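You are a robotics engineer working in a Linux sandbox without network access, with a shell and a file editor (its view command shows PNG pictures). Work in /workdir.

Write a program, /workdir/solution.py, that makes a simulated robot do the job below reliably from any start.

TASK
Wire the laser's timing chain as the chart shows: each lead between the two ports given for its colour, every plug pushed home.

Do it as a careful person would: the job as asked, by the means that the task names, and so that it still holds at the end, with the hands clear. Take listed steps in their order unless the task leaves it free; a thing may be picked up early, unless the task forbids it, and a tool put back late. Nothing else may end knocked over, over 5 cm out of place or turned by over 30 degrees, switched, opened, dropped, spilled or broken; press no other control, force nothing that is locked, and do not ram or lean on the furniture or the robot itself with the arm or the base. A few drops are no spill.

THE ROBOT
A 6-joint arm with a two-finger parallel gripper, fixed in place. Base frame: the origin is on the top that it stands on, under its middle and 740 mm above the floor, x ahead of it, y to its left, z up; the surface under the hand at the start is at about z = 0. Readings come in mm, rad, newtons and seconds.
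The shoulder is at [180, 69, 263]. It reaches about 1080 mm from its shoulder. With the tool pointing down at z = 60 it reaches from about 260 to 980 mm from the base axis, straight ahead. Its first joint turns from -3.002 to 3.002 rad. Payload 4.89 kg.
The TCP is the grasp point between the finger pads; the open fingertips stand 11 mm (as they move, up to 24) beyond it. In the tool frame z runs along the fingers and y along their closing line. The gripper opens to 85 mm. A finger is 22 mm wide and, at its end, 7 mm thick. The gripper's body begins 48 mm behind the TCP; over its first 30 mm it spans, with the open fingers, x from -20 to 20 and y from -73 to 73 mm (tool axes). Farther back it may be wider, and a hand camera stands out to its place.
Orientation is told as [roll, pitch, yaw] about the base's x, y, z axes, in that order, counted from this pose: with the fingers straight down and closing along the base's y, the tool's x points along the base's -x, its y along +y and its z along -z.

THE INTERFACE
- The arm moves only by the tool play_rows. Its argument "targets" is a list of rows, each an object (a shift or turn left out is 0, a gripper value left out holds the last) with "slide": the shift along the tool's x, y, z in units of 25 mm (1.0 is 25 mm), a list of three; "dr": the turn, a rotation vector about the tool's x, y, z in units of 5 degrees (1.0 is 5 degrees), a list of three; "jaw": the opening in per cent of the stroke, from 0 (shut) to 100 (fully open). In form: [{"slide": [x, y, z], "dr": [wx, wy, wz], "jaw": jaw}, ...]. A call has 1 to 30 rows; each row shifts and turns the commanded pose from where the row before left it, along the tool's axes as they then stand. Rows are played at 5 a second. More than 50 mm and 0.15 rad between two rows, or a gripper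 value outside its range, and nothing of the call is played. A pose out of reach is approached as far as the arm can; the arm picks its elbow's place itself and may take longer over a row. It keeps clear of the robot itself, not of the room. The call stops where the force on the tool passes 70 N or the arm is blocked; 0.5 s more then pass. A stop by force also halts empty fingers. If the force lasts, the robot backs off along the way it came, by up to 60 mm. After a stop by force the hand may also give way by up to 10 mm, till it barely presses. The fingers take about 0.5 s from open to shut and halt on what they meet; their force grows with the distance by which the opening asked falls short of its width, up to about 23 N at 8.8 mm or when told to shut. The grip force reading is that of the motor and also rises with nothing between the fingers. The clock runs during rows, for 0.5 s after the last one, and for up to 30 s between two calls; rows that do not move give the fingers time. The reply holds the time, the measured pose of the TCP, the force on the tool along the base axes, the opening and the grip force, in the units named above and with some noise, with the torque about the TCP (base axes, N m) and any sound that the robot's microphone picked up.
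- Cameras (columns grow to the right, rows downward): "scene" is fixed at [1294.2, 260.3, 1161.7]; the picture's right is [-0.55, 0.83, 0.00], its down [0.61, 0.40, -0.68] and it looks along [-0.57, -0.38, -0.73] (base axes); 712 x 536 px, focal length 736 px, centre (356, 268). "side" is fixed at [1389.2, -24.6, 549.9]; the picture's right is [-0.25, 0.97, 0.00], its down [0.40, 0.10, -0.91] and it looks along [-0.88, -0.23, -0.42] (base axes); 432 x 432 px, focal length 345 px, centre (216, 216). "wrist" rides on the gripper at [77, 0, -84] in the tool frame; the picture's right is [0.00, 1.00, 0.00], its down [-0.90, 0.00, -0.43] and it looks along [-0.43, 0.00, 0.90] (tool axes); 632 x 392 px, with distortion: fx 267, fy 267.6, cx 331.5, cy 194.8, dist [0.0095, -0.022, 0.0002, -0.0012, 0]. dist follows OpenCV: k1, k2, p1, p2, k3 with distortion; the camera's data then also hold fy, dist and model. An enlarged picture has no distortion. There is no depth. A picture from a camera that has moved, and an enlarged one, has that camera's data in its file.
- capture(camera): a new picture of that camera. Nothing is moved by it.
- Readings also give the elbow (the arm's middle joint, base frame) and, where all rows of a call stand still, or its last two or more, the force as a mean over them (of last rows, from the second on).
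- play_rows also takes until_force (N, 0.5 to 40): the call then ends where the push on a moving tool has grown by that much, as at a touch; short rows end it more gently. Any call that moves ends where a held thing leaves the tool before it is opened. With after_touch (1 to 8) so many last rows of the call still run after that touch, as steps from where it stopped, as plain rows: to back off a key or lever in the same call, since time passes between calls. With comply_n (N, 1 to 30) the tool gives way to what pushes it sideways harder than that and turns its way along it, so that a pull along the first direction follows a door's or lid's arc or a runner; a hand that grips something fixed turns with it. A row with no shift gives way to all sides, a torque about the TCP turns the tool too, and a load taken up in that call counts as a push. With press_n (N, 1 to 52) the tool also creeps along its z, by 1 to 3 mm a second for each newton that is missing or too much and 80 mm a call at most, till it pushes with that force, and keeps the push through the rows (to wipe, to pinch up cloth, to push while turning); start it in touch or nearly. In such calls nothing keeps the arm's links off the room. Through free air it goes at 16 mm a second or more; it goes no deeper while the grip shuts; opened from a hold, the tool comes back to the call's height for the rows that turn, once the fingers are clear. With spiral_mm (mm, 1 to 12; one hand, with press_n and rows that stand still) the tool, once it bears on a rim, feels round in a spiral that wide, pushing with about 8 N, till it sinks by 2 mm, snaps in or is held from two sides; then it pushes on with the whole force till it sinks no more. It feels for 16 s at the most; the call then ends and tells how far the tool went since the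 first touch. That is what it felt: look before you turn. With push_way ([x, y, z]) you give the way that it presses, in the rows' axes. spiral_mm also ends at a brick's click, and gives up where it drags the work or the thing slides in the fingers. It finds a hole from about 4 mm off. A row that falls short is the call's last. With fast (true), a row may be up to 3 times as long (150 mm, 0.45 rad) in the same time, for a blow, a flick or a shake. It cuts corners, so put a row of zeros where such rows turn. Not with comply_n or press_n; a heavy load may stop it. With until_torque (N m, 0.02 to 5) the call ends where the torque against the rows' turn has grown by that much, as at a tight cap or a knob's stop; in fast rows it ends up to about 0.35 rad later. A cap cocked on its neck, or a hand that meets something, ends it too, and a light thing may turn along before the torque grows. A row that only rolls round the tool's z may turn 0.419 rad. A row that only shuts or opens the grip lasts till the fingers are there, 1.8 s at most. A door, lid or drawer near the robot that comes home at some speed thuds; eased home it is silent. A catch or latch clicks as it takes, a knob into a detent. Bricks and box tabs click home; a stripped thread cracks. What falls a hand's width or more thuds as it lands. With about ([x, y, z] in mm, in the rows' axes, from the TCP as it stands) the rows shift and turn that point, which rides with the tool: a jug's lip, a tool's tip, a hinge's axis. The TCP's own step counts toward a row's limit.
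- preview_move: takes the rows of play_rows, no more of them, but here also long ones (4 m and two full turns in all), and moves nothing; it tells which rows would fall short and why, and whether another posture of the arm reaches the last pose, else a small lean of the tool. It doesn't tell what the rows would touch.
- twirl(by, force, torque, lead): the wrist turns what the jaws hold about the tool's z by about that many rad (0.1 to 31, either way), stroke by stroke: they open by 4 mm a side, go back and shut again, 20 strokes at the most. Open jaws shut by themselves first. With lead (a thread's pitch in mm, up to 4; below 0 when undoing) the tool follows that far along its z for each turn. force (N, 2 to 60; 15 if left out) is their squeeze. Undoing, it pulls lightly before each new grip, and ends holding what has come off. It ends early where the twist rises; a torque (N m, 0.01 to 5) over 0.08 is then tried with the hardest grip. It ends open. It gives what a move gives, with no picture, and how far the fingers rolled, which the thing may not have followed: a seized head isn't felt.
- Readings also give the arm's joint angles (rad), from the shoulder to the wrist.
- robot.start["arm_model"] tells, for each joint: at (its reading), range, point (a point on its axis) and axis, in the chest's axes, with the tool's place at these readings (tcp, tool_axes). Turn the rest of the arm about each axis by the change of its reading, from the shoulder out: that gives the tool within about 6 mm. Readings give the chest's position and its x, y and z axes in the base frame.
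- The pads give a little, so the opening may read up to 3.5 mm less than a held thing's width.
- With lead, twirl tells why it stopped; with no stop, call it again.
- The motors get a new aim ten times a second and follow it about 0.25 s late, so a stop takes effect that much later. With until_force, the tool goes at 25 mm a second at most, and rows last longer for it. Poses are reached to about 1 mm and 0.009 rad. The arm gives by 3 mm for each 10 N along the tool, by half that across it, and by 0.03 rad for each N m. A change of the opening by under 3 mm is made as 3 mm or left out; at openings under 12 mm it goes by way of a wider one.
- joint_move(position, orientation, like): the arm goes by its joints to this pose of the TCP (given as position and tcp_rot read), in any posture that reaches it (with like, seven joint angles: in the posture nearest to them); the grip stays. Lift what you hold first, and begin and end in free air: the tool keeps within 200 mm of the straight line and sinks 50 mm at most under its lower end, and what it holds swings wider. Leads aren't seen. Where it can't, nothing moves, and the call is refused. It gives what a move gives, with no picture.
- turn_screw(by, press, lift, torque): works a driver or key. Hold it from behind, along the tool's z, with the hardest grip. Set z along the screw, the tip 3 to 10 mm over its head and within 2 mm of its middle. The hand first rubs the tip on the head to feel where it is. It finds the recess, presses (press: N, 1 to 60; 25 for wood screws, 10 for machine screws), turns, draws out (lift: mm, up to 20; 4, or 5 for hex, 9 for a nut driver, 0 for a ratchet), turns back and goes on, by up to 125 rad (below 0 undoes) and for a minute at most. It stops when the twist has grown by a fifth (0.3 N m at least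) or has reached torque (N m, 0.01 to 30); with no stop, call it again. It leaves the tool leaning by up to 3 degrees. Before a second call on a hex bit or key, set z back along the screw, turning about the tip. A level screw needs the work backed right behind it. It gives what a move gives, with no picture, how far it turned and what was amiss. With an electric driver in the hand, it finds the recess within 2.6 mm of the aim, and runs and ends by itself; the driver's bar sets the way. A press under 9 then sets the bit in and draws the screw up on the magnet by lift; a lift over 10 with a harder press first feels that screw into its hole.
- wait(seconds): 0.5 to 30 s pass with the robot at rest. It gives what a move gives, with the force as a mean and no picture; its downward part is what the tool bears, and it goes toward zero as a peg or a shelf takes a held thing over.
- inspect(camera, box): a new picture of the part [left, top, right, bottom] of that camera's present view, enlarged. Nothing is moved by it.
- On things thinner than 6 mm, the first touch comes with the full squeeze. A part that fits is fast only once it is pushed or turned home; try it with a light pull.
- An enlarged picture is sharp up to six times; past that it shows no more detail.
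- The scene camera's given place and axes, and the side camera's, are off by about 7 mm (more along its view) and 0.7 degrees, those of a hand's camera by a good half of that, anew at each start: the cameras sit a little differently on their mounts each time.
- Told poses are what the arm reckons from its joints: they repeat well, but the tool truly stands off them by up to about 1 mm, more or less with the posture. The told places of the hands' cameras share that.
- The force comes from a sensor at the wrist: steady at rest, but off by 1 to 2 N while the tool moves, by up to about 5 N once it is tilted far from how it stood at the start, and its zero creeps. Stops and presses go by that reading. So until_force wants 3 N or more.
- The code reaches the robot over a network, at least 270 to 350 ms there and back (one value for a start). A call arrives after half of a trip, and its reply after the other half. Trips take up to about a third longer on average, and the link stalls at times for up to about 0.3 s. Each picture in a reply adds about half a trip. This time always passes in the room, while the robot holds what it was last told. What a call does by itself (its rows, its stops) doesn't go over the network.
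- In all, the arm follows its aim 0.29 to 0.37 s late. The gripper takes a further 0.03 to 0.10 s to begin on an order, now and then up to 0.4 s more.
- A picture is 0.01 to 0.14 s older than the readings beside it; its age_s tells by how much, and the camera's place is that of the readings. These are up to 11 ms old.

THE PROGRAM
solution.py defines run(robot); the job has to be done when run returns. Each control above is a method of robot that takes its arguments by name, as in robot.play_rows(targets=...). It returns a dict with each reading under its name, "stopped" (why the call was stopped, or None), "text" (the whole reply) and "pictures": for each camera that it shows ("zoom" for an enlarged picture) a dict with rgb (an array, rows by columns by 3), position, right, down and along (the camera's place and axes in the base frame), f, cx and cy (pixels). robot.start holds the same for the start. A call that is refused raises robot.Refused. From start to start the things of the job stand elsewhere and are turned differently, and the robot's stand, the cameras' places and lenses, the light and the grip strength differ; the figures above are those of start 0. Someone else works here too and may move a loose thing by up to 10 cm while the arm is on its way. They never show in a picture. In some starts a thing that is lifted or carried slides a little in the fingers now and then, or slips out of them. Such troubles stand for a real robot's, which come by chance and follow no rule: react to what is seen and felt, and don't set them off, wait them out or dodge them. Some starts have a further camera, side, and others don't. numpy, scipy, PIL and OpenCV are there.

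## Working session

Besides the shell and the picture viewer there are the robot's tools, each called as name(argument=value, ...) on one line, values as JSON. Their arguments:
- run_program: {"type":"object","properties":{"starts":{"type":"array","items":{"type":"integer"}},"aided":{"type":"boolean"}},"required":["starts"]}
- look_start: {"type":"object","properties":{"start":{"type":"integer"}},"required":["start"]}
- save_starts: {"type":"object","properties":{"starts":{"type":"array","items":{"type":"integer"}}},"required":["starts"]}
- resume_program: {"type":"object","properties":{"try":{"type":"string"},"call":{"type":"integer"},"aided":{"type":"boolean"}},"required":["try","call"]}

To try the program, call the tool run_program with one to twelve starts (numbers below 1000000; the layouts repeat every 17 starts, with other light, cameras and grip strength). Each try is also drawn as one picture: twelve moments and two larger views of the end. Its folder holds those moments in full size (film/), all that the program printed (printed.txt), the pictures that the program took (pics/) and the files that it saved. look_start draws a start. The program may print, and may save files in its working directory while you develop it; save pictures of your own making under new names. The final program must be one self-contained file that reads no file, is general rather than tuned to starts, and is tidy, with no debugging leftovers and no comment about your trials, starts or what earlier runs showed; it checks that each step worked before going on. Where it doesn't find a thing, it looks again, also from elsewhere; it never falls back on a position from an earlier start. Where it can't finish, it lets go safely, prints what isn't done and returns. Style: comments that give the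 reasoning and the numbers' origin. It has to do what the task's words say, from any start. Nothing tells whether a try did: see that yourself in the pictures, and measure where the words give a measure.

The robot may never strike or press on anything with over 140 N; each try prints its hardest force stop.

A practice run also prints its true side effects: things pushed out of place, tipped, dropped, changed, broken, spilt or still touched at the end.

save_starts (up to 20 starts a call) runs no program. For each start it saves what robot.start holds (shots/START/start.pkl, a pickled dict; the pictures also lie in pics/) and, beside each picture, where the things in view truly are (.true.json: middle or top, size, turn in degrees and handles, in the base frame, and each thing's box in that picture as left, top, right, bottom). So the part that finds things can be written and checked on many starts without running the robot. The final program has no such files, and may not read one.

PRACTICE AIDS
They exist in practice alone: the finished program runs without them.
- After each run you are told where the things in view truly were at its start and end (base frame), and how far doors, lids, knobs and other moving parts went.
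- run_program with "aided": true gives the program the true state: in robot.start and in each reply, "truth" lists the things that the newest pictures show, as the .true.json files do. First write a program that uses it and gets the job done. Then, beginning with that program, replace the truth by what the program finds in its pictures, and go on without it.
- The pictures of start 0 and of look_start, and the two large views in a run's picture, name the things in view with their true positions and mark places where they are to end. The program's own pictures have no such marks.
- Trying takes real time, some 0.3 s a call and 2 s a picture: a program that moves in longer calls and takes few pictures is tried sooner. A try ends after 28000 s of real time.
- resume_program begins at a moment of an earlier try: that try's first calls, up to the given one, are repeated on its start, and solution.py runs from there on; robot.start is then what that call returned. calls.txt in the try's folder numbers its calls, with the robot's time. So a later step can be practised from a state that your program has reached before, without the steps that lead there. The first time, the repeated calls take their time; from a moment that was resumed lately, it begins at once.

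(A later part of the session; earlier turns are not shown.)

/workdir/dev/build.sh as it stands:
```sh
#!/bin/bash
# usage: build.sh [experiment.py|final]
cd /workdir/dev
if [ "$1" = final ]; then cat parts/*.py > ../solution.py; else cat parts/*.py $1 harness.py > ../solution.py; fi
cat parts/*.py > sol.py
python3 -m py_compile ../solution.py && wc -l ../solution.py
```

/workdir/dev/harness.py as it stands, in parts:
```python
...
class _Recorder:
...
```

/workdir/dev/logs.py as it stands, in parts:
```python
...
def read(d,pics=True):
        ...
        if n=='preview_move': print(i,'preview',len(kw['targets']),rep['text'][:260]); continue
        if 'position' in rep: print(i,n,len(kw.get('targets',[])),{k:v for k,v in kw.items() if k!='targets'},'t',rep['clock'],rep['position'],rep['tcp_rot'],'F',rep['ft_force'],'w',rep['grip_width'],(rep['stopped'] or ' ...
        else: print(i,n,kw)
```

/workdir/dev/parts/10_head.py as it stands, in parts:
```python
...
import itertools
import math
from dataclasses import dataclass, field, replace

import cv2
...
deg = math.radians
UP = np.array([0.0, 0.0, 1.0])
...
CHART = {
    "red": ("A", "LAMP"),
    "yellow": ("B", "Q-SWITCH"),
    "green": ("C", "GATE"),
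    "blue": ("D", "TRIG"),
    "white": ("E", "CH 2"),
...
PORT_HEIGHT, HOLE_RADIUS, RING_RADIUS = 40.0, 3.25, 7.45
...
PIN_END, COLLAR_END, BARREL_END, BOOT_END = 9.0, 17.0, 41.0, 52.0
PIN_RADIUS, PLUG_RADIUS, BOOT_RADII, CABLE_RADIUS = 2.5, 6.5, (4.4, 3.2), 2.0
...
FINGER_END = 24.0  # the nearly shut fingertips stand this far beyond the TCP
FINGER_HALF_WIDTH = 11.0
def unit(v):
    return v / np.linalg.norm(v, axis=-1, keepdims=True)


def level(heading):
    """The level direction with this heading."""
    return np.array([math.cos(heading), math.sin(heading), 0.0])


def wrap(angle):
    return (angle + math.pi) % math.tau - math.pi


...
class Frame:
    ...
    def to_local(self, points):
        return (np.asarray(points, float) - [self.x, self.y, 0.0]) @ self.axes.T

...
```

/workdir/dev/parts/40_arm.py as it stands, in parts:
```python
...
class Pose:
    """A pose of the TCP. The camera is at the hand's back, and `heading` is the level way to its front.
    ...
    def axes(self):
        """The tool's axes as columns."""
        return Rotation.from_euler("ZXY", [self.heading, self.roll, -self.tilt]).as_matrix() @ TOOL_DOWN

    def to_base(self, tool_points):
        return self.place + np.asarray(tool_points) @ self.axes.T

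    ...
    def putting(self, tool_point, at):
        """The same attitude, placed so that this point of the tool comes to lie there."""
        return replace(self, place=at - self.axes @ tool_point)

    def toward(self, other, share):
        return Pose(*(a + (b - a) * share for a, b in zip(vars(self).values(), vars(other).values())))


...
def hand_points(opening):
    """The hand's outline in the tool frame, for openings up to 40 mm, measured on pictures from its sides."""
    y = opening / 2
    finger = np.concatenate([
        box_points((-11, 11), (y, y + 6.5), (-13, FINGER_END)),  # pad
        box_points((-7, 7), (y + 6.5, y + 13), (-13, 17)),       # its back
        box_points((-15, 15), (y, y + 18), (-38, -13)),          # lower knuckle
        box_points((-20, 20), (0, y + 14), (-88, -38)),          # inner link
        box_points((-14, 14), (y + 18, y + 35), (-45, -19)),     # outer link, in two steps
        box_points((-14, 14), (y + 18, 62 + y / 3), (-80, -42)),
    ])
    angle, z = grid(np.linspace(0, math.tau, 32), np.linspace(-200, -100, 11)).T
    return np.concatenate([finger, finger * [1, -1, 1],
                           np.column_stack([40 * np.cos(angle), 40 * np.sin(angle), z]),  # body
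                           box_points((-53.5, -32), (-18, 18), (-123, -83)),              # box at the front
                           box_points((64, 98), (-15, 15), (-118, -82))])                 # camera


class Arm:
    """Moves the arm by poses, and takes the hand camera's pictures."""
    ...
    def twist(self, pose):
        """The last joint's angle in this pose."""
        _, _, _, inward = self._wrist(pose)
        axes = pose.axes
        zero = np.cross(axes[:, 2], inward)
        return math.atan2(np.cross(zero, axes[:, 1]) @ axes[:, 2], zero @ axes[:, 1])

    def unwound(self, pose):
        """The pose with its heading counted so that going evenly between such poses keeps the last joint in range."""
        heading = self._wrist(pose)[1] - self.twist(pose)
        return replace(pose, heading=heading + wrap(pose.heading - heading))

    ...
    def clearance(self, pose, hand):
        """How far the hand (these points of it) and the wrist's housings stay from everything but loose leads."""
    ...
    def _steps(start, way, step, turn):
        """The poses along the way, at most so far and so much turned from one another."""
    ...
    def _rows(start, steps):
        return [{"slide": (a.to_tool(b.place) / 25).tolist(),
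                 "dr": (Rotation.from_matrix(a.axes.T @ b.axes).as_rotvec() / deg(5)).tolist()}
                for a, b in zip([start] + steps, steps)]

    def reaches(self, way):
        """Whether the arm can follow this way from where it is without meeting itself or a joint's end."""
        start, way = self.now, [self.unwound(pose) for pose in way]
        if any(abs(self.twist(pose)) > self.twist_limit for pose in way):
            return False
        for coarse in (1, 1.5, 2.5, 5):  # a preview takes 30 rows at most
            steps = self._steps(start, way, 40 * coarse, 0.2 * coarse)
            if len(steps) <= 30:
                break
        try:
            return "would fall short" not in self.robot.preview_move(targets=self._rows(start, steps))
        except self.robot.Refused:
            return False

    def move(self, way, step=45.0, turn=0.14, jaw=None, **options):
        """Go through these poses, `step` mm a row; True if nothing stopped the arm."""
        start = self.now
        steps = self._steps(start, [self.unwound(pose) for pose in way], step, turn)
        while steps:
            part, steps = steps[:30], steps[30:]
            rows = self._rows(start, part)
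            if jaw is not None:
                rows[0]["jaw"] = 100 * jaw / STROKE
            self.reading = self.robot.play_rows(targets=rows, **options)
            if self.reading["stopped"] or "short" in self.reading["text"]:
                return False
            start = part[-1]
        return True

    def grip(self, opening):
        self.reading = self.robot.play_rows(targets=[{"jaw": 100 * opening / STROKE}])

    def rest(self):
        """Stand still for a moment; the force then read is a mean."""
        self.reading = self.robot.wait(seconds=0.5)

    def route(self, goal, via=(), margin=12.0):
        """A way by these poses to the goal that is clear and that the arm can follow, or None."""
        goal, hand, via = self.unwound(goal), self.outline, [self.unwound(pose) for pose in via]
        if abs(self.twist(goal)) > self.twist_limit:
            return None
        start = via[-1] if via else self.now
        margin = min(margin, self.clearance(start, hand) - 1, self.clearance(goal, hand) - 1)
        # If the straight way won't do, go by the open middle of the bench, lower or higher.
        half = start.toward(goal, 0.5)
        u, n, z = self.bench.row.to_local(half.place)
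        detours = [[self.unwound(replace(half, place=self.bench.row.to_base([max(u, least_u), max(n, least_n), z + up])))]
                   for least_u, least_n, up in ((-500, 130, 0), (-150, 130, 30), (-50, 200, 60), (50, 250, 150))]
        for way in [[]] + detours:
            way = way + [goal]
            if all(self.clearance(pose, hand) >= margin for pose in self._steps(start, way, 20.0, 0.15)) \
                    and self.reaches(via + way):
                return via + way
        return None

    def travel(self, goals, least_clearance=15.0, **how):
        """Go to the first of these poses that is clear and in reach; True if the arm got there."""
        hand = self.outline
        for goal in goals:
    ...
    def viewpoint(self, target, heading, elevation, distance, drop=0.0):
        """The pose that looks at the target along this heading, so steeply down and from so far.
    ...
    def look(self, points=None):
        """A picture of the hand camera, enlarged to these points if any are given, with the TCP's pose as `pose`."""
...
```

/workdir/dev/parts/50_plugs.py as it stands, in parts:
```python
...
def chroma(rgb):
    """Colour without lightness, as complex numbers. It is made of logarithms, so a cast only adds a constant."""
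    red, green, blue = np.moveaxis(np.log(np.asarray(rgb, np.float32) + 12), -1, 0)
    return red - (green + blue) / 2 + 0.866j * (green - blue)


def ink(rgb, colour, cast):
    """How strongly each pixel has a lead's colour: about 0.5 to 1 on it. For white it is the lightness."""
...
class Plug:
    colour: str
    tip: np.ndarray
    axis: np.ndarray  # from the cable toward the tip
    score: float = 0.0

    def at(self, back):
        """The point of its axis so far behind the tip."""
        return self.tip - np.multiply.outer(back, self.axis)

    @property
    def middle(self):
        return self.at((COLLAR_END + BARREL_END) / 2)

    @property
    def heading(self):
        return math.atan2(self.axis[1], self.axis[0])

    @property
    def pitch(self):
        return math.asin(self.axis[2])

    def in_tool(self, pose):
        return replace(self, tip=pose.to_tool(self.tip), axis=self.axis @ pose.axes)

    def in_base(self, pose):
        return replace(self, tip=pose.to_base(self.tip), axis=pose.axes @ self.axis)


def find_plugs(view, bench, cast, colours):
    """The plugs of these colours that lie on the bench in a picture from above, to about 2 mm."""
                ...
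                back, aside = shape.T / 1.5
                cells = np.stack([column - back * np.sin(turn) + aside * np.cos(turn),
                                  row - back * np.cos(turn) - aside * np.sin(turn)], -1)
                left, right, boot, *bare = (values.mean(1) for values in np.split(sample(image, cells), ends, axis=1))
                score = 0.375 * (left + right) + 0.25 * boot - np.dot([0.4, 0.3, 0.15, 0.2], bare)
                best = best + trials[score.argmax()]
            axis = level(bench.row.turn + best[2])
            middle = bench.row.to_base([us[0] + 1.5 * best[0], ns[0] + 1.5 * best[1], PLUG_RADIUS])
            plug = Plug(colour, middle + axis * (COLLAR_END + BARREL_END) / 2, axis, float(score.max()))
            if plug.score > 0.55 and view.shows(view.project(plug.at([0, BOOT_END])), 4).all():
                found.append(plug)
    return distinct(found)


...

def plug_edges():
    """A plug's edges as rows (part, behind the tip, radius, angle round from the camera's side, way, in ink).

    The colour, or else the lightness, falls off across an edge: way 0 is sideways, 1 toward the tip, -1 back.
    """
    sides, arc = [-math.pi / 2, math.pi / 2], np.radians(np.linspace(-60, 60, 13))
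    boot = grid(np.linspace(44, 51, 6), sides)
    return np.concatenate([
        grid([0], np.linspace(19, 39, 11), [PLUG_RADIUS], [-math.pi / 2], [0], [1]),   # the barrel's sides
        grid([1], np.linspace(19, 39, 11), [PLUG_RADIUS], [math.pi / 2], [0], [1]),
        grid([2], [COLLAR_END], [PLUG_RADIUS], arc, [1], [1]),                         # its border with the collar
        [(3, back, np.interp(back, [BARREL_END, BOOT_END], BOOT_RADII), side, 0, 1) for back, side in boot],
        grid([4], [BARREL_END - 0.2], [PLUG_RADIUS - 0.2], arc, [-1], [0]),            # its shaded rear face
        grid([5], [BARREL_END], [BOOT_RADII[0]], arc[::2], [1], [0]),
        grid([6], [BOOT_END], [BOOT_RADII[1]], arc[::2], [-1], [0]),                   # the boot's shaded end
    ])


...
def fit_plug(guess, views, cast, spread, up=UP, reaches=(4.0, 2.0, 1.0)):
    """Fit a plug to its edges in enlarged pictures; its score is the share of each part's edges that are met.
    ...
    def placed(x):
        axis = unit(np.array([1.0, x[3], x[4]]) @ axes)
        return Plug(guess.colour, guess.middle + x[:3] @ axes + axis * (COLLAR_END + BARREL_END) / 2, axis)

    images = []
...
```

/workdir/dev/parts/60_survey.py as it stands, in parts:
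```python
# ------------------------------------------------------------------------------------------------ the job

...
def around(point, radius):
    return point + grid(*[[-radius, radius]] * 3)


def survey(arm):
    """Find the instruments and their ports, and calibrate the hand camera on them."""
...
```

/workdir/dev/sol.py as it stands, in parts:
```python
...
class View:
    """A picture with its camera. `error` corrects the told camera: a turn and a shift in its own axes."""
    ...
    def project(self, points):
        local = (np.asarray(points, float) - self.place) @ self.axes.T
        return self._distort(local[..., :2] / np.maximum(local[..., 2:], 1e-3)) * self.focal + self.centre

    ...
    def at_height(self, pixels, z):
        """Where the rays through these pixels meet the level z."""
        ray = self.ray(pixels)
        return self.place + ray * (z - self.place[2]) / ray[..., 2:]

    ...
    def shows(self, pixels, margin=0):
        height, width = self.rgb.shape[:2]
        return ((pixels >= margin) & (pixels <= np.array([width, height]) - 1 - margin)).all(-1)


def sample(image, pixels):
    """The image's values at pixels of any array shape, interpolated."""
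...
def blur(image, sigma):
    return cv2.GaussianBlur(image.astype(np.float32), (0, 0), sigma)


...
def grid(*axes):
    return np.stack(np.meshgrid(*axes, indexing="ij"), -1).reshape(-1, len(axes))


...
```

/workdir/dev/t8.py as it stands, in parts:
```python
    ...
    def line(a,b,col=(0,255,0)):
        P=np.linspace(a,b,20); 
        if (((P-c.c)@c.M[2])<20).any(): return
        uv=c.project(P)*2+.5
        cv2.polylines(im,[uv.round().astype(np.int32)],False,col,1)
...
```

```bash
cd /workdir/dev; python3 - <<'EOF'
p='parts/50_plugs.py'; s=open(p).read()
s=s.replace('''    score: float = 0.0

    def at''','''    score: float = 0.0
    view: View = None  # the picture from above that it was found in

    def at''')
s=s.replace("axis, float(score.max()))","axis, float(score.max()), view)")
s=s.replace('''        return Plug(guess.colour, guess.middle + x[:3] @ axes + axis * (COLLAR_END + BARREL_END) / 2, axis)
''','''        return replace(guess, tip=guess.middle + x[:3] @ axes + axis * (COLLAR_END + BARREL_END) / 2, axis=axis)
''')
s=s.replace('''def plug_edges():''','''def mark_leads(view, cast):
    """1 where a picture from above shows a lead of any colour, 0 where it shows the bare bench."""
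    rgb = blur(view.rgb, 1.0)
    light = rgb.mean(2)
    ground = cv2.medianBlur(light.astype(np.uint8), 41)
    return ((np.abs(chroma(rgb) - cast) > 0.3) | (light + 12 > 1.3 * (ground + 12.0))).astype(np.float32)


def trace_cable(plug, cast, length=220.0, step=10.0):
    """Points and forward directions of the cable behind a plug, as far as its picture shows it."""
    view = plug.view
    image = blur(ink(blur(view.rgb, 0.7), plug.colour, cast), 0.8)
    # A cable is what stands out from its surroundings as a thin line.
    image = np.minimum(cv2.morphologyEx(image, cv2.MORPH_TOPHAT, np.ones((15, 15), np.uint8)), 0.4)
    place, heading, trace = plug.at(BOOT_END), plug.heading + math.pi, []
    # Look three steps ahead along arcs, so that the trace goes straight on where cables cross.
    arcs = grid(np.radians(np.arange(-16, 17, 2)), np.arange(-0.02, 0.021, 0.005))
    ahead = np.arange(1, 3 * step + 1)
    while len(trace) * step < length:
        headings = heading + arcs[:, :1] + arcs[:, 1:] * ahead
        points = place + np.cumsum(np.stack([np.cos(headings), np.sin(headings), 0 * headings], -1), axis=1)
        pixels = view.project(points)
        score = (sample(image, pixels) * view.shows(pixels, 2)).mean(1) - 0.1 * np.abs(arcs[:, 0])
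        best = score.argmax()
        if score[best] < 0.13:
            break
        place, heading = points[best, int(step) - 1], headings[best, int(step) - 1]
        trace.append((place, -level(heading)))
    return trace


def plug_edges():''')
open(p,'w').write(s)
p='parts/60_survey.py'; s=open(p).read()
s=s.replace("# ------------------------------------------------------------------------------------------------ the job","# --------------------------------------------------------------------------------------------- the survey")
open(p,'w').write(s)
EOF
cat > parts/70_job.py <<'EOF'
# ------------------------------------------------------------------------------------------------ the job

OPEN = 24.0  # the opening for taking a plug: 5 mm of play a side, and little room needed beside it
CORNER = np.array([FINGER_HALF_WIDTH, 0.0, FINGER_END])  # the fingers' lowest edge while the hand leans back
SINK = PLUG_RADIUS - 1.0  # that edge goes so far below a plug's axis, to 1 mm over the bench
COLOURS = {port: colour for colour, ports in CHART.items() for port in ports}
# The hand may have to lean over the scope's next port to get at one, so these are filled in this order.
SCOPE_ORDER = ("TRIG", "CH 2", "CH 1")
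# Places (u, n) before the row to look down on when a plug is missing, the likeliest first.
LOOKOUTS = [(-130, 130), (70, 130), (70, 300), (-130, 300), (270, 130), (270, 300), (-330, 110), (-30, 450), (170, 450)]


class Mishap(Exception):
    """A step didn't work, but may when it is tried afresh."""


def gripped(colour, tilt, back):
    """A plug in the tool frame, with the hand leaning back by `tilt` and its lowest edge `back` behind the tip."""
    axis = np.array([-math.cos(tilt), 0.0, math.sin(tilt)])
    return Plug(colour, CORNER + SINK * np.cross([0, -1, 0], axis) + back * axis, axis)


def posing(held, tip, heading, pitch=0.0, roll=0.0):
    """The hand's pose that puts a held plug's tip there, pointing that way."""
    return Pose(tip, heading, math.asin(held.axis[2]) + pitch, roll).putting(held.tip, tip)


class Job:
    def __init__(self, arm, bench):
        self.arm, self.bench = arm, bench
        self.cast = None      # the grey bench's chroma in the hand camera's pictures
        self.loose = []       # the plugs on the bench, as last seen
        self.recent = []      # the pictures from above since a lead was last moved
        self.grips = {}       # for each port in reach: how the plug has to be held, as (tilt, back)
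        self.failures = dict.fromkeys(CHART, 0)

    # ---- finding plugs

    def look_down(self, spot):
        """Look at the bench round this spot from above, and bring the list of loose plugs up to date."""
        arm, inward = self.arm, self.bench.row.inward
        goals = [arm.viewpoint(spot * [1, 1, 0], inward - deg(aside), deg(elevation), distance, deg(16))
                 for aside, elevation, distance in ((0, 85, 320), (30, 85, 320), (60, 85, 330), (0, 90, 350), (-30, 80, 350),
                                                    (90, 80, 350), (-90, 70, 380), (0, 65, 380), (60, 65, 380))]
        if not arm.travel(goals):
            return False
        # This part of the picture is free of the fingers.
        view = View(arm.robot.inspect(camera="wrist", box=[150, 0, 512, 225])["pictures"]["zoom"], arm.camera_error)
        if self.cast is None:
            tints = chroma(view.rgb)
            self.cast = np.median(tints.real) + 1j * np.median(tints.imag)
        view.leads = mark_leads(view, self.cast)
        self.recent.append(view)
        found = [plug for plug in find_plugs(view, self.bench, self.cast, CHART)
                 if plug.score > 0.7 and not self.is_seated(plug)]
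        unseen = [plug for plug in self.loose if not view.shows(view.project(plug.at([-5, 70])), 10).all()
                  and all(math.dist(plug.middle, other.middle) > 11 for other in found)]
        # A lead has two plugs: new findings count before old ones.
        plugs = found + sorted(unseen, key=lambda plug: plug.view not in self.recent)
        self.loose = [plug for colour, ports in CHART.items()
                      for plug in [plug for plug in plugs if plug.colour == colour][:len(set(ports) - self.bench.filled)]]
        return True

    def is_seated(self, plug):
        """Whether this finding is one of the plugs in the ports, mistaken for one that lies on the bench."""
        place = plug.view.at_height(plug.view.project(plug.middle), PORT_HEIGHT)
        return any(math.dist(place, self.seated(port).middle) < 15 for port in self.bench.filled)

    def seated(self, port):
        normal = self.bench.panel(port).axes[1]
        return Plug(COLOURS[port], self.bench.port(port) - normal * PIN_END, -normal)

    def crowding(self, view, place, direction):
        """How much of other leads lies where the fingers would come down either side of this place, from 0 to 1."""
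        aside = np.cross(UP, direction)
        along, across, z = grid(np.arange(-4, 17, 2.0), [-19, -16, -13, -10.5, 10.5, 13, 16, 19], [PLUG_RADIUS]).T
        points = place * [1, 1, 0] + np.outer(along, direction) + np.outer(across, aside) + np.outer(z, UP)
        return sample(view.leads, view.project(points)).mean()

    # ---- planning

    def at_port(self, port, held, roll, gap, offset=(0.0, 0.0, 0.0)):
        """The pose with the held plug's tip so far before the port, and shifted by (u, n, z)."""
        panel = self.bench.panel(port)
        return posing(held, self.bench.port(port) + np.add(offset, [0, gap, 0]) @ panel.axes, panel.inward, roll=roll)

    def dock(self, port, holds, via=()):
        """The easiest of these (cost, held plug) for this port, with the hand's roll and the way there; or None."""
        arm, hand = self.arm, hand_points(OPEN)
        # Where the robot's own base leaves little room, the hand leans aside and comes in along the panel.
        rolls = (0, -10, -20, -30, -40, -50, -60, 10, 20)
        entries = ((0, 16, (0, 50, 25)), (1.5, 8, (90, 15, 25)), (4, 3, (90, 10, 15)))
        options = sorted(itertools.product(holds, rolls, entries), key=lambda o: o[0][0] + abs(o[1]) / 10 + o[2][0])
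        for (_, held), roll, (_, gap, offset) in options:
            home, before, entry = (self.at_port(port, held, deg(roll), *where)
                                   for where in ((-PIN_END,), (gap,), (gap, offset)))
            if all(arm.clearance(pose, hand) >= 3 for pose in (home, entry, entry.toward(before, 0.5))):
                way = arm.route(entry, via, then=[before, home])
                if way:
                    return held, deg(roll), way + [before]
        return None

    def plan_grips(self):
        """Settle how each port's plug has to be held."""
        for port, colour in COLOURS.items():
            holds = [((20 - tilt) / 4 + (back - 38) / 5, gripped(colour, deg(tilt), back))
                     for tilt in (20, 16, 12) for back in (38, 44, 50)]
            found = self.dock(port, holds)
            if found:
                self.grips[port] = found[0]

    def open_ports(self, colour):
        waiting = [port for port in SCOPE_ORDER if port in self.grips and port not in self.bench.filled
                   and self.failures[COLOURS[port]] < 8][1:]
        return [port for port in CHART[colour] if port in self.grips and port not in self.bench.filled
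                and port not in waiting and self.failures[colour] < 8]

    def grasps(self, plug, held):
        """The poses in which the open hand can take this plug to hold it so, the best first."""
        arm, hand = self.arm, hand_points(OPEN)
        tip = plug.tip + UP * max(PLUG_RADIUS - plug.middle[2], 0)
        # The shutting fingers turn a plug by a few degrees; that helps at the last joint's end and beside a panel.
        for yaw in (0, 7, -7, 14, -14):
            pose = posing(held, tip, plug.heading, plug.pitch)
            pose = replace(pose, heading=pose.heading + deg(yaw)).putting(held.at(31.0), pose.to_base(held.at(31.0)))
            if abs(arm.twist(pose)) < arm.twist_limit - deg(1) \
                    and all(arm.clearance(pose.moved(UP * up), hand) >= 4 for up in (0, 20, 40, 65)):
                yield pose

    def corner_of(self, plug, held):
        return plug.at((held.tip - CORNER) @ held.axis)

    def choose(self):
        """The plug to take next and its port, or None if no wanted plug is known."""
        options = []
        for plug in self.loose:
            for port in self.open_ports(plug.colour):
                held = self.grips[port]
                free = self.crowding(plug.view, self.corner_of(plug, held), plug.axis) < 0.03 \
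                    and any(self.grasps(plug, held))
                begun = any(other in self.bench.filled for other in CHART[plug.colour])
                # Plugs near the panels come first, as wired leads would cover them.
                cost = self.bench.distance(plug.tip) + 0.2 * math.dist(plug.tip, self.bench.port(port)) \
                    + 400 * (not free) - 250 * begun + 150 * self.failures[plug.colour]
                options.append((cost, plug, port, free))
        return min(options, key=lambda option: option[0])[1:] if options else None

    # ---- handling

    def measure(self, plug, held):
        """Look at a loose plug from near by and from two sides, ending above it; returns its exact place."""
        arm = self.arm
        above = [pose.moved(UP * 65) for pose in self.grasps(plug, held)]
        views = []
        for shifts in ((50, -50, 30, -30), (0,)):
            if arm.travel([pose.moved(pose.axes[:, 1] * shift) for pose in above[:3] for shift in shifts],
                          least_clearance=4, jaw=OPEN):
                views.append(arm.look([around(plug.at(5), 14), around(plug.at(50), 14)]))
        if not views:
            return None
        # The plug may be propped up on cables, or have been found the wrong way round.
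        pixel = plug.view.project(plug.middle)
        best = None
        for height, way in ((0, 1), (0, -1), (5, 1), (10, 1), (16, 1)):
            middle = plug.view.at_height(pixel, PLUG_RADIUS + height)
            guess = replace(plug, tip=middle + way * (plug.tip - plug.middle), axis=way * plug.axis)
            fitted = fit_plug(guess, views, self.cast, np.array([4, 3, 1.0 + height / 4, deg(6), deg(3 + height)]))
            if best is None or fitted.score.sum() > best.score.sum():
                best = fitted
            if best.score[:4].min() > 0.7:
                break
        note("measured", best.middle.round(1), round(math.degrees(best.pitch), 1), len(views), best.score)
        if best.score[:4].mean() < 0.55:
            raise Mishap("the plug is not where it was seen")
        return best

    def take(self, pose, least, most):
        """Come down on a thing from above and shut the fingers on it; it has to be that thick."""
        arm = self.arm
        way = arm.route(pose.moved(UP * 45), then=[pose], margin=4)
        if not way:
            return False
        arm.move(way, jaw=OPEN)
        self.recent = []
        arm.move([pose], until_force=6)
        if math.dist(arm.now.place, pose.place) > 5:
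            raise Mishap("the fingers came down on something")
        arm.grip(0)
        if not least < arm.width < most:
            raise Mishap(f"the fingers shut to {arm.width} mm")
        return True

    def pick(self, plug, held):
        """Take a loose plug; False if the hand can't get at it."""
        arm = self.arm
        plug = self.measure(plug, held)
        for pose in self.grasps(plug, held) if plug else ():
            if self.take(pose, 11.5, 14.5):
                # The pads centre the plug and line it up; the rest of its place in the hand stays as it lay.
                lying = plug.in_tool(arm.now)
                axis = unit(lying.axis * [1, 0, 1])
                arm.held = Plug(plug.colour, lying.at(31.0) * [1, 0, 1] + 31.0 * axis, axis)
                self.see_held("grip")
                return True
        return False

    def see_held(self, tag):
        """A picture of the held plug and what lies before it."""
        arm = self.arm
        view = arm.look(around(arm.now.to_base([-10, 0, 25]), 22))
        keep(tag, self, view)
        return view

    def pull_clear(self, plug, held):
        """Take a plug that the hand can't get at by its cable, and draw it to an open place."""
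        arm, hand, view = self.arm, hand_points(OPEN), plug.view
        options = []
        for index, (place, direction) in enumerate(trace_cable(plug, self.cast)):
            crowding = self.crowding(view, place - 6 * direction, direction)
            for flip, tilt in itertools.product((0, math.pi), (0, 15)):
                pose = Pose(place, math.atan2(direction[1], direction[0]) + flip, deg(tilt))
                pose = pose.putting(CORNER, place * [1, 1, 0] + UP * 0.7 - 8 * level(pose.heading))
                if index and abs(arm.twist(pose)) < arm.twist_limit - deg(5) \
                        and all(arm.clearance(pose.moved(UP * up), hand) >= 6 for up in (0, 20, 45)):
                    options.append((index + 150 * crowding + tilt / 10 + flip / 2, pose))
        for _, pose in sorted(options, key=lambda option: option[0])[:12]:
            goal = self.open_place(plug, held, pose)
            if goal and self.take(pose, 1.0, 6.0):
                note("pulling", pose.place.round(), "to", goal.place.round(), round(math.degrees(wrap(goal.heading - pose.heading))), arm.width)
                # A seated plug comes out at 8 N.
                arm.move([pose.toward(goal, 0.3).moved(UP * 8), goal.moved(UP * 8), goal.moved(UP)], until_force=5)
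                self.let_go()
                self.loose = [plug.in_tool(pose).in_base(goal) if other is plug else other for other in self.loose]
                return
        raise Mishap("neither the plug nor its cable can be reached")

    def open_place(self, plug, held, pose):
        """Where the hand, holding the cable in this pose, should go so that the plug comes to lie free."""
        arm, hand, view = self.arm, hand_points(OPEN), plug.view
        aside = np.cross(UP, plug.axis)
        carried, options = plug.in_tool(pose), []
        for back, across, turn in grid([0, 35, 70, 105], [-90, -60, -30, 0, 30, 60, 90], [-30, 0, 30]):
            goal = replace(pose, heading=pose.heading + deg(turn)).moved(across * aside - back * plug.axis)
            moved = carried.in_base(goal)
            places = self.corner_of(moved, held) + grid([-10, 0, 10], [-10, 0, 10], [0])
            room = min(arm.clearance(posing(held, moved.tip, moved.heading), hand), 30)
            if math.dist(moved.middle, plug.middle) > 30 and room > 8:
                options.append((math.hypot(back, across) / 40 + abs(turn) / 40 - room / 5
                                + 40 * np.mean([self.crowding(view, place, moved.axis) for place in places]), goal, moved))
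        for _, goal, moved in sorted(options, key=lambda option: option[0])[:6]:
            if all(arm.clearance(pose.toward(goal, share), hand) >= 4 for share in (0.25, 0.5, 0.75, 1)) \
                    and arm.route(pose.moved(UP * 45), then=[pose, goal, posing(held, moved.tip, moved.heading)], margin=4):
                return goal
        return None

    def let_go(self):
        """Open the fingers and draw them off."""
        arm = self.arm
        arm.grip(OPEN)
        arm.held = None
        now, hand = arm.now, arm.outline
        back = -level(now.heading)
        ways = [[now.moved(-25 * now.axes[:, 2]), now.moved(-25 * now.axes[:, 2] + shift)]
                for shift in (40 * UP + 10 * back, 40 * UP, 15 * UP + 60 * self.bench.row.axes[0])]
        ways += [[now.moved(65 * UP)], [now.moved(-22 * now.axes[:, 2] + 5 * level(now.heading))]]
        least = min(arm.clearance(now, hand) - 1, 3)
        for way in ways:
            if all(arm.clearance(pose, hand) >= least for pose in way) and arm.reaches(way):
                arm.move(way, step=15)
                return

    def carry(self, port):
        """Bring the held plug to just before its port; returns the hand's roll there."""
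        arm = self.arm
        lifted = arm.now.moved(UP * 55)
        found = self.dock(port, [(0, arm.held)], via=[lifted])
        if not found:
            raise Mishap("the port can't be reached with the plug held so")
        _, roll, way = found
        # A seated plug comes out at 8 N, so a snagged lead has to stop the hand before that.
        if not arm.move(way, until_force=6):
            raise Mishap("the lead is caught")
        if arm.width < 11:
            raise Mishap("the plug slipped out of the fingers")
        return roll

    def push_home(self, port, roll):
        arm, bench = self.arm, self.bench
        panel = bench.panel(port)
        view = self.see_held("before")

        def depth():
            return (arm.now.to_base(arm.held.tip) - bench.port(port)) @ panel.axes.T

        arm.move([self.at_port(port, arm.held, roll, 3)])
        arm.rest()
        zero, start, trail = arm.force, arm.now, []
        note("start", depth().round(1), "grip", arm.reading["gripper_force"])
        for _ in range(13):
            arm.reading = arm.robot.play_rows(targets=[{"slide": (arm.held.axis * 1.5 / 25).tolist()}, {}, {}])
            trail.append((round(float(depth()[1]), 1), round(float((arm.force - zero) @ panel.axes[1]))))
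            if depth()[1] < -7.3 and trail[-1][1] > 13:
                break
        note("push", trail, depth().round(1), ((arm.force - zero) @ panel.axes.T).round())
        self.see_held("pushed")
        arm.move([arm.now.moved(panel.axes[1] * 0.25 * trail[-1][1])])

    def sits(self, port):
        """Whether the plug is seen to sit in its port."""
        guess = self.seated(port)
        view = self.arm.look([around(guess.at(5), 14), around(guess.at(50), 14)])
        keep("seated", self, view, guess)
        plug = fit_plug(guess, [view], self.cast, np.array([4, 1, 0.7, deg(2), deg(2)]))
        offset = (plug.tip - guess.tip) @ self.bench.panel(port).axes.T
        note("sits", offset.round(1), plug.score)
        return abs(offset[1]) < 2.5 and plug.score[:4].mean() > 0.5

    def connect(self, plug, port, free):
        held = self.grips[port]
        if not (free and self.pick(plug, held)):
            self.failures[plug.colour] += 0.5
            return self.pull_clear(plug, held)
        self.loose = [other for other in self.loose if other is not plug]
        self.push_home(port, self.carry(port))
        self.let_go()
        if not self.sits(port):
            raise Mishap("the plug doesn't sit in its port")
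        self.bench.filled.add(port)

    def wire(self):
        row = self.bench.row
        lookouts = [row.to_base([u, n, 0]) for u, n in LOOKOUTS]
        self.arm.grip(OPEN)
        for spot in lookouts[:4]:
            self.look_down(spot)
        self.plan_grips()
        note({port: (round(math.degrees(math.asin(held.axis[2]))), round((held.tip - CORNER) @ held.axis)) for port, held in self.grips.items() if port in SCOPE_ORDER})
        unsearched = lookouts[4:]
        while any(map(self.open_ports, CHART)):
            choice = self.choose()
            if not choice:
                if not unsearched:
                    return
                self.look_down(unsearched.pop(0))
                continue
            plug, port, free = choice
            if plug.view not in self.recent:
                if not self.look_down(plug.at(60.0)) or any(other is plug for other in self.loose):
                    self.loose = [other for other in self.loose if other is not plug]
                continue
            note("==", plug.colour, port, "free" if free else "BLOCKED", row.to_local(plug.middle)[:2].round(), round(math.degrees(wrap(plug.heading - row.inward))))
            try:
                self.connect(plug, port, free)
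            except Mishap as mishap:
                print(f"{plug.colour} lead to {port}: {mishap}")
                self.failures[plug.colour] += 1
                self.recent = []
                self.let_go()
            unsearched = list(lookouts)


def run(robot):
    arm = Arm(robot)
    try:
        job = Job(arm, survey(arm))
        job.wire()
    except Unfinished as reason:
        print(f"Not done: {reason}.")
        return
    missing = [port for port in COLOURS if port not in job.bench.filled]
    print(f"Not done: no plug in {', '.join(missing)}." if missing else "All twelve plugs are home.")
EOF
python3 - <<'EOF'
p='/workdir/dev/parts/40_arm.py'; s=open(p).read()
s=s.replace('''    def route(self, goal, via=(), margin=12.0):
        """A way by these poses to the goal that is clear and that the arm can follow, or None."""''','''    def route(self, goal, via=(), then=(), margin=12.0):
        """A clear way by the poses `via` to the goal that the arm can follow, and go on from by `then`; or None."""''')
s=s.replace('''        for way in [[]] + detours:
            way = way + [goal]
            if all(self.clearance(pose, hand) >= margin for pose in self._steps(start, way, 20.0, 0.15)) \\
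                    and self.reaches(via + way):
                return via + way
        return None
''','''        for way in [[]] + detours:
            way = way + [goal]
            if all(self.clearance(pose, hand) >= margin for pose in self._steps(start, way, 20.0, 0.15)):
                lacking = self.shortfall(via + way + list(then))
                if lacking is None:
                    return via + way
                if lacking >= len(via + way):  # no other way to the goal would mend that
                    break
        return None
''')
a=s.index('    def reaches(self, way):'); b=s.index('    def move(')
s=s[:a]+'''    def shortfall(self, way):
        """The index of the last pose on this way that the arm can't get to without meeting itself or a joint's end.

        None if it can follow the whole way.
        """
        start, way = self.now, [self.unwound(pose) for pose in way]
        if any(abs(self.twist(pose)) > self.twist_limit for pose in way):
            return len(way)
        for coarse in (1, 1.5, 2.5, 5):  # a preview takes 30 rows at most
            legs = [self._steps(a, [b], 40 * coarse, 0.2 * coarse) for a, b in zip([start] + way, way)]
            if sum(map(len, legs)) <= 30:
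                break
        try:
            text = self.robot.preview_move(targets=self._rows(start, sum(legs, [])))["text"]
        except self.robot.Refused:
            return 0
        if "would fall short" not in text:
            return None
        note(text[:300], level=2)
        rows = [int(row) for listed in re.findall(r"rows? ([\\d, ]+)", text) for row in re.findall(r"\\d+", listed)]
        return int(np.searchsorted(np.cumsum([len(leg) for leg in legs]), max(rows, default=0)))

    def reaches(self, way):
        return self.shortfall(way) is None

'''+s[b:]
open(p,'w').write(s)
p='/workdir/dev/parts/10_head.py'; s=open(p).read()
s=s.replace("import math\n","import math\nimport re\n").replace("dataclass, field, replace","dataclass, replace")
open(p,'w').write(s)
EOF
cat >> harness.py <<'EOF'
_R=[None]
_init=_Recorder.__init__
def _init2(self,robot): _init(self,robot); _R[0]=self
_Recorder.__init__=_init2
_notes=open('notes.txt','w')
def note(*a,level=1):
    _notes.write('[%d] '%_R[0].calls+' '.join(str(x) for x in a)+'\n'); _notes.flush()
_print=print
def print(*a): note('!!',*a); _print(*a)
_kept=open('kept.pkl','wb')
def keep(tag,job,view,plug=None):
    p=plug or job.arm.held
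    _pickle.dump((tag,_R[0].calls,job.cast,dict(colour=p.colour,tip=p.tip,axis=p.axis),vars(view)|{'pose':vars(view.pose),'rgb':cv2.imencode('.png',view.rgb)[1]},
        {k:vars(f) for k,f in job.bench.frames.items()},job.bench.port_height),_kept); _kept.flush()
EOF
echo > empty.py; ./build.sh empty.py; python3 - <<'EOF'
import sys; sys.path.insert(0,'/workdir/dev')
import logs,glob
n=0
for d in ('007_start7','007_start4','015_start13','015_start10'):
  try:
    for name,kw,rep in logs.read(d,False):
        if name=='preview_move' and not isinstance(rep,str) and 'short' in rep['text'] and n<3: print(rep); n+=1
  except Exception as e: print(e)
EOF
```

```text
1353 ../solution.py
{'stopped': None, 'text': "would fall short: row 2, 3, 4 (row 2: the arm would meet the robot's body; short by 9.0 mm and 0.087 rad; no clear posture reaches the last pose from here; it does with the tool turned by [0.052, 0.244, -0.07] rad about the base axes)", 'would fall short': "row 2, 3, 4 (row 2: the arm would meet the robot's body; short by 9.0 mm and 0.087 rad; no clear posture reaches the last pose from here; it does with the tool turned by [0.052, 0.244, -0.07] rad about the base axes)", 'truth': [{'name': 'green lead', 'centre': [838.0, -11.0, 3.0], 'corners': [[705.0, 17.0, 6.0], [703.0, -26.0, 6.0], [955.0, -33.0, 2.0], [956.0, 1.0, 2.0]], 'top_z': 6.0}, {'name': 'green plug', 'centre': [681.0, 18.0, 7.0], 'size': [13.0, 13.0, 52.0], 'yaw': -82.0, 'tilt': 90, 'foot_top_z': [0.0, 13.0]}, {'name': 'green plug', 'centre': [679.0, -25.0, 7.0], 'size': [13.0, 13.0, 52.0], 'yaw': 77.0, 'tilt': 90, 'foot_top_z': [0.0, 13.0]}, {'name': 'white lead', 'centre': [245.0, -24.0, 3.0], 'corners': [[363.0, 52.0, 6.0], [130.0, -56.0, 2.0], [146.0, -86.0, 2.0], [374.0, 8.0, 7.0]], 'top_z': 7.0},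 {'name': 'white plug', 'centre': [386.0, 59.0, 7.0], 'size': [13.0, 13.0, 52.0], 'yaw': -79.0, 'tilt': 90, 'foot_top_z': [0.0, 13.0]}, {'name': 'white plug', 'centre': [396.0, 17.0, 7.0], 'size': [13.0, 13.0, 52.0], 'yaw': 107.0, 'tilt': 89, 'foot_top_z': [-1.0, 14.0]}, {'name': 'red lead', 'centre': [622.0, -248.0, 3.0], 'corners': [[492.0, -213.0, 6.0], [483.0, -256.0, 6.0], [738.0, -278.0, 2.0], [741.0, -247.0, 2.0]], 'top_z': 6.0}, {'name': 'red plug', 'centre': [468.0, -211.0, 7.0], 'size': [13.0, 13.0, 52.0], 'yaw': 78.0, 'tilt': 90, 'foot_top_z': [0.0, 13.0]}, {'name': 'red plug', 'centre': [459.0, -253.0, 7.0], 'size': [13.0, 13.0, 52.0], 'yaw': 34.0, 'tilt': 90, 'foot_top_z': [0.0, 13.0]}, {'name': 'orange lead', 'centre': [317.0, -2.0, 4.0], 'corners': [[218.0, 68.0, 3.0], [206.0, 40.0, 2.0], [426.0, -81.0, 6.0], [448.0, -42.0, 6.0]], 'top_z': 7.0}, {'name': 'orange plug', 'centre': [471.0, -51.0, 6.0], 'size': [13.0, 13.0, 52.0], 'yaw': -113.0, 'tilt': 90, 'foot_top_z': [-1.0, 14.0]}, {'name': 'orange plug', 'centre': [449.0, -89.0, 7.0], 'size': [13.0, 13.0, 52.0], 'yaw': -112.0, 'tilt': 90, 'foot_top_z': [0.0, 13.0]}, {'name': 'yellow lead', 'centre': [815.0, -228.0, 3.0], 'corners': [[682.0, -195.0, 6.0], [680.0, -244.0, 7.0], [932.0, -254.0, 2.0], [933.0, -221.0, 2.0]], 'top_z': 7.0}, {'name': 'yellow plug', 'centre': [658.0, -193.0, 7.0], 'size': [13.0, 13.0, 52.0], 'yaw': -53.0, 'tilt': 90, 'foot_top_z': [0.0, 13.0]}, {'name': 'yellow plug', 'centre': [656.0, -246.0, 7.0], 'size': [13.0, 13.0, 52.0], 'yaw': 114.0, 'tilt': 89, 'foot_top_z': [0.0, 14.0]}, {'name': 'blue lead', 'centre': [236.0, -205.0, 3.0], 'corners': [[122.0, -175.0, 2.0], [118.0, -208.0, 2.0], [368.0, -242.0, 6.0], [372.0, -199.0, 6.0]], 'top_z': 6.0}], 'pictures': {}}
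{'stopped': None, 'text': "would fall short: row 2, 3, 4, 5 (row 2: the arm would meet the robot's body; short by 27.0 mm and 0.175 rad; no clear posture reaches the last pose from here; it does with the tool turned by [0.052, 0.244, -0.07] rad about the base axes)", 'would fall short': "row 2, 3, 4, 5 (row 2: the arm would meet the robot's body; short by 27.0 mm and 0.175 rad; no clear posture reaches the last pose from here; it does with the tool turned by [0.052, 0.244, -0.07] rad about the base axes)", 'truth': [{'name': 'green lead', 'centre': [838.0, -11.0, 3.0], 'corners': [[705.0, 17.0, 6.0], [703.0, -26.0, 6.0], [955.0, -33.0, 2.0], [956.0, 1.0, 2.0]], 'top_z': 6.0}, {'name': 'green plug', 'centre': [681.0, 18.0, 7.0], 'size': [13.0, 13.0, 52.0], 'yaw': -82.0, 'tilt': 90, 'foot_top_z': [0.0, 13.0]}, {'name': 'green plug', 'centre': [679.0, -25.0, 7.0], 'size': [13.0, 13.0, 52.0], 'yaw': 77.0, 'tilt': 90, 'foot_top_z': [0.0, 13.0]}, {'name': 'white lead', 'centre': [245.0, -24.0, 3.0], 'corners': [[363.0, 52.0, 6.0], [130.0, -56.0, 2.0], [146.0, -86.0, 2.0], [374.0, 8.0, 7.0]], 'top_z': 7.0}, {'name': 'white plug', 'centre': [386.0, 59.0, 7.0], 'size': [13.0, 13.0, 52.0], 'yaw': -79.0, 'tilt': 90, 'foot_top_z': [0.0, 13.0]}, {'name': 'white plug', 'centre': [396.0, 17.0, 7.0], 'size': [13.0, 13.0, 52.0], 'yaw': 107.0, 'tilt': 89, 'foot_top_z': [-1.0, 14.0]}, {'name': 'red lead', 'centre': [622.0, -248.0, 3.0], 'corners': [[492.0, -213.0, 6.0], [483.0, -256.0, 6.0], [738.0, -278.0, 2.0], [741.0, -247.0, 2.0]], 'top_z': 6.0}, {'name': 'red plug', 'centre': [468.0, -211.0, 7.0], 'size': [13.0, 13.0, 52.0], 'yaw': 78.0, 'tilt': 90, 'foot_top_z': [0.0, 13.0]}, {'name': 'red plug', 'centre': [459.0, -253.0, 7.0], 'size': [13.0, 13.0, 52.0], 'yaw': 34.0, 'tilt': 90, 'foot_top_z':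 [0.0, 13.0]}, {'name': 'orange lead', 'centre': [317.0, -2.0, 4.0], 'corners': [[218.0, 68.0, 3.0], [206.0, 40.0, 2.0], [426.0, -81.0, 6.0], [448.0, -42.0, 6.0]], 'top_z': 7.0}, {'name': 'orange plug', 'centre': [471.0, -51.0, 6.0], 'size': [13.0, 13.0, 52.0], 'yaw': -113.0, 'tilt': 90, 'foot_top_z': [-1.0, 14.0]}, {'name': 'orange plug', 'centre': [449.0, -89.0, 7.0], 'size': [13.0, 13.0, 52.0], 'yaw': -112.0, 'tilt': 90, 'foot_top_z': [0.0, 13.0]}, {'name': 'yellow lead', 'centre': [815.0, -228.0, 3.0], 'corners': [[682.0, -195.0, 6.0], [680.0, -244.0, 7.0], [932.0, -254.0, 2.0], [933.0, -221.0, 2.0]], 'top_z': 7.0}, {'name': 'yellow plug', 'centre': [658.0, -193.0, 7.0], 'size': [13.0, 13.0, 52.0], 'yaw': -53.0, 'tilt': 90, 'foot_top_z': [0.0, 13.0]}, {'name': 'yellow plug', 'centre': [656.0, -246.0, 7.0], 'size': [13.0, 13.0, 52.0], 'yaw': 114.0, 'tilt': 89, 'foot_top_z': [0.0, 14.0]}, {'name': 'blue lead', 'centre': [236.0, -205.0, 3.0], 'corners': [[122.0, -175.0, 2.0], [118.0, -208.0, 2.0], [368.0, -242.0, 6.0], [372.0, -199.0, 6.0]], 'top_z': 6.0}], 'pictures': {}}
{'stopped': None, 'text': "would fall short: row 10, 11 (row 10: the arm would meet the robot's body; short by 30.0 mm and 0.052 rad; no clear posture reaches the last pose from here; it does with the tool turned by [0.052, 0.244, -0.07] rad about the base axes)", 'would fall short': "row 10, 11 (row 10: the arm would meet the robot's body; short by 30.0 mm and 0.052 rad; no clear posture reaches the last pose from here; it does with the tool turned by [0.052, 0.244, -0.07] rad about the base axes)", 'truth': [{'name': 'green lead', 'centre': [838.0, -11.0, 3.0], 'corners': [[705.0, 17.0, 6.0], [703.0, -26.0, 6.0], [955.0, -33.0, 2.0], [956.0, 1.0, 2.0]], 'top_z': 6.0}, {'name': 'green plug', 'centre':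 [681.0, 18.0, 7.0], 'size': [13.0, 13.0, 52.0], 'yaw': -82.0, 'tilt': 90, 'foot_top_z': [0.0, 13.0]}, {'name': 'green plug', 'centre': [679.0, -25.0, 7.0], 'size': [13.0, 13.0, 52.0], 'yaw': 77.0, 'tilt': 90, 'foot_top_z': [0.0, 13.0]}, {'name': 'white lead', 'centre': [245.0, -24.0, 3.0], 'corners': [[363.0, 52.0, 6.0], [130.0, -56.0, 2.0], [146.0, -86.0, 2.0], [374.0, 8.0, 7.0]], 'top_z': 7.0}, {'name': 'white plug', 'centre': [386.0, 59.0, 7.0], 'size': [13.0, 13.0, 52.0], 'yaw': -79.0, 'tilt': 90, 'foot_top_z': [0.0, 13.0]}, {'name': 'white plug', 'centre': [396.0, 17.0, 7.0], 'size': [13.0, 13.0, 52.0], 'yaw': 107.0, 'tilt': 89, 'foot_top_z': [-1.0, 14.0]}, {'name': 'red lead', 'centre': [622.0, -248.0, 3.0], 'corners': [[492.0, -213.0, 6.0], [483.0, -256.0, 6.0], [738.0, -278.0, 2.0], [741.0, -247.0, 2.0]], 'top_z': 6.0}, {'name': 'red plug', 'centre': [468.0, -211.0, 7.0], 'size': [13.0, 13.0, 52.0], 'yaw': 78.0, 'tilt': 90, 'foot_top_z': [0.0, 13.0]}, {'name': 'red plug', 'centre': [459.0, -253.0, 7.0], 'size': [13.0, 13.0, 52.0], 'yaw': 34.0, 'tilt': 90, 'foot_top_z': [0.0, 13.0]}, {'name': 'orange lead', 'centre': [317.0, -2.0, 4.0], 'corners': [[218.0, 68.0, 3.0], [206.0, 40.0, 2.0], [426.0, -81.0, 6.0], [448.0, -42.0, 6.0]], 'top_z': 7.0}, {'name': 'orange plug', 'centre': [471.0, -51.0, 6.0], 'size': [13.0, 13.0, 52.0], 'yaw': -113.0, 'tilt': 90, 'foot_top_z': [-1.0, 14.0]}, {'name': 'orange plug', 'centre': [449.0, -89.0, 7.0], 'size': [13.0, 13.0, 52.0], 'yaw': -112.0, 'tilt': 90, 'foot_top_z': [0.0, 13.0]}, {'name': 'yellow lead', 'centre': [815.0, -228.0, 3.0], 'corners': [[682.0, -195.0, 6.0], [680.0, -244.0, 7.0], [932.0, -254.0, 2.0], [933.0, -221.0, 2.0]], 'top_z': 7.0}, {'name': 'yellow plug', 'centre': [658.0, -193.0, 7.0], 'size': [13.0, 13.0, 52.0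], 'yaw': -53.0, 'tilt': 90, 'foot_top_z': [0.0, 13.0]}, {'name': 'yellow plug', 'centre': [656.0, -246.0, 7.0], 'size': [13.0, 13.0, 52.0], 'yaw': 114.0, 'tilt': 89, 'foot_top_z': [0.0, 14.0]}, {'name': 'blue lead', 'centre': [236.0, -205.0, 3.0], 'corners': [[122.0, -175.0, 2.0], [118.0, -208.0, 2.0], [368.0, -242.0, 6.0], [372.0, -199.0, 6.0]], 'top_z': 6.0}], 'pictures': {}}
```

```bash
cd /workdir/dev; python3 - <<'EOF'
p='/workdir/dev/parts/40_arm.py'; s=open(p).read()
a=s.index('            text = self.robot.preview_move'); b=s.index('    def reaches(self, way):')
s=s[:a]+'''            short = self.robot.preview_move(targets=self._rows(start, sum(legs, []))).get("would fall short")
        except self.robot.Refused:
            return 0
        if not short:
            return None
        last = max(map(int, re.findall(r"\\d+", short.split("(")[0])), default=0)  # as in "row 2, 3, 4 (why)"
        return int(np.searchsorted(np.cumsum([len(leg) for leg in legs]), last))

'''+s[b:]
open(p,'w').write(s)
EOF
./build.sh empty.py
```

```text
1352 ../solution.py
```

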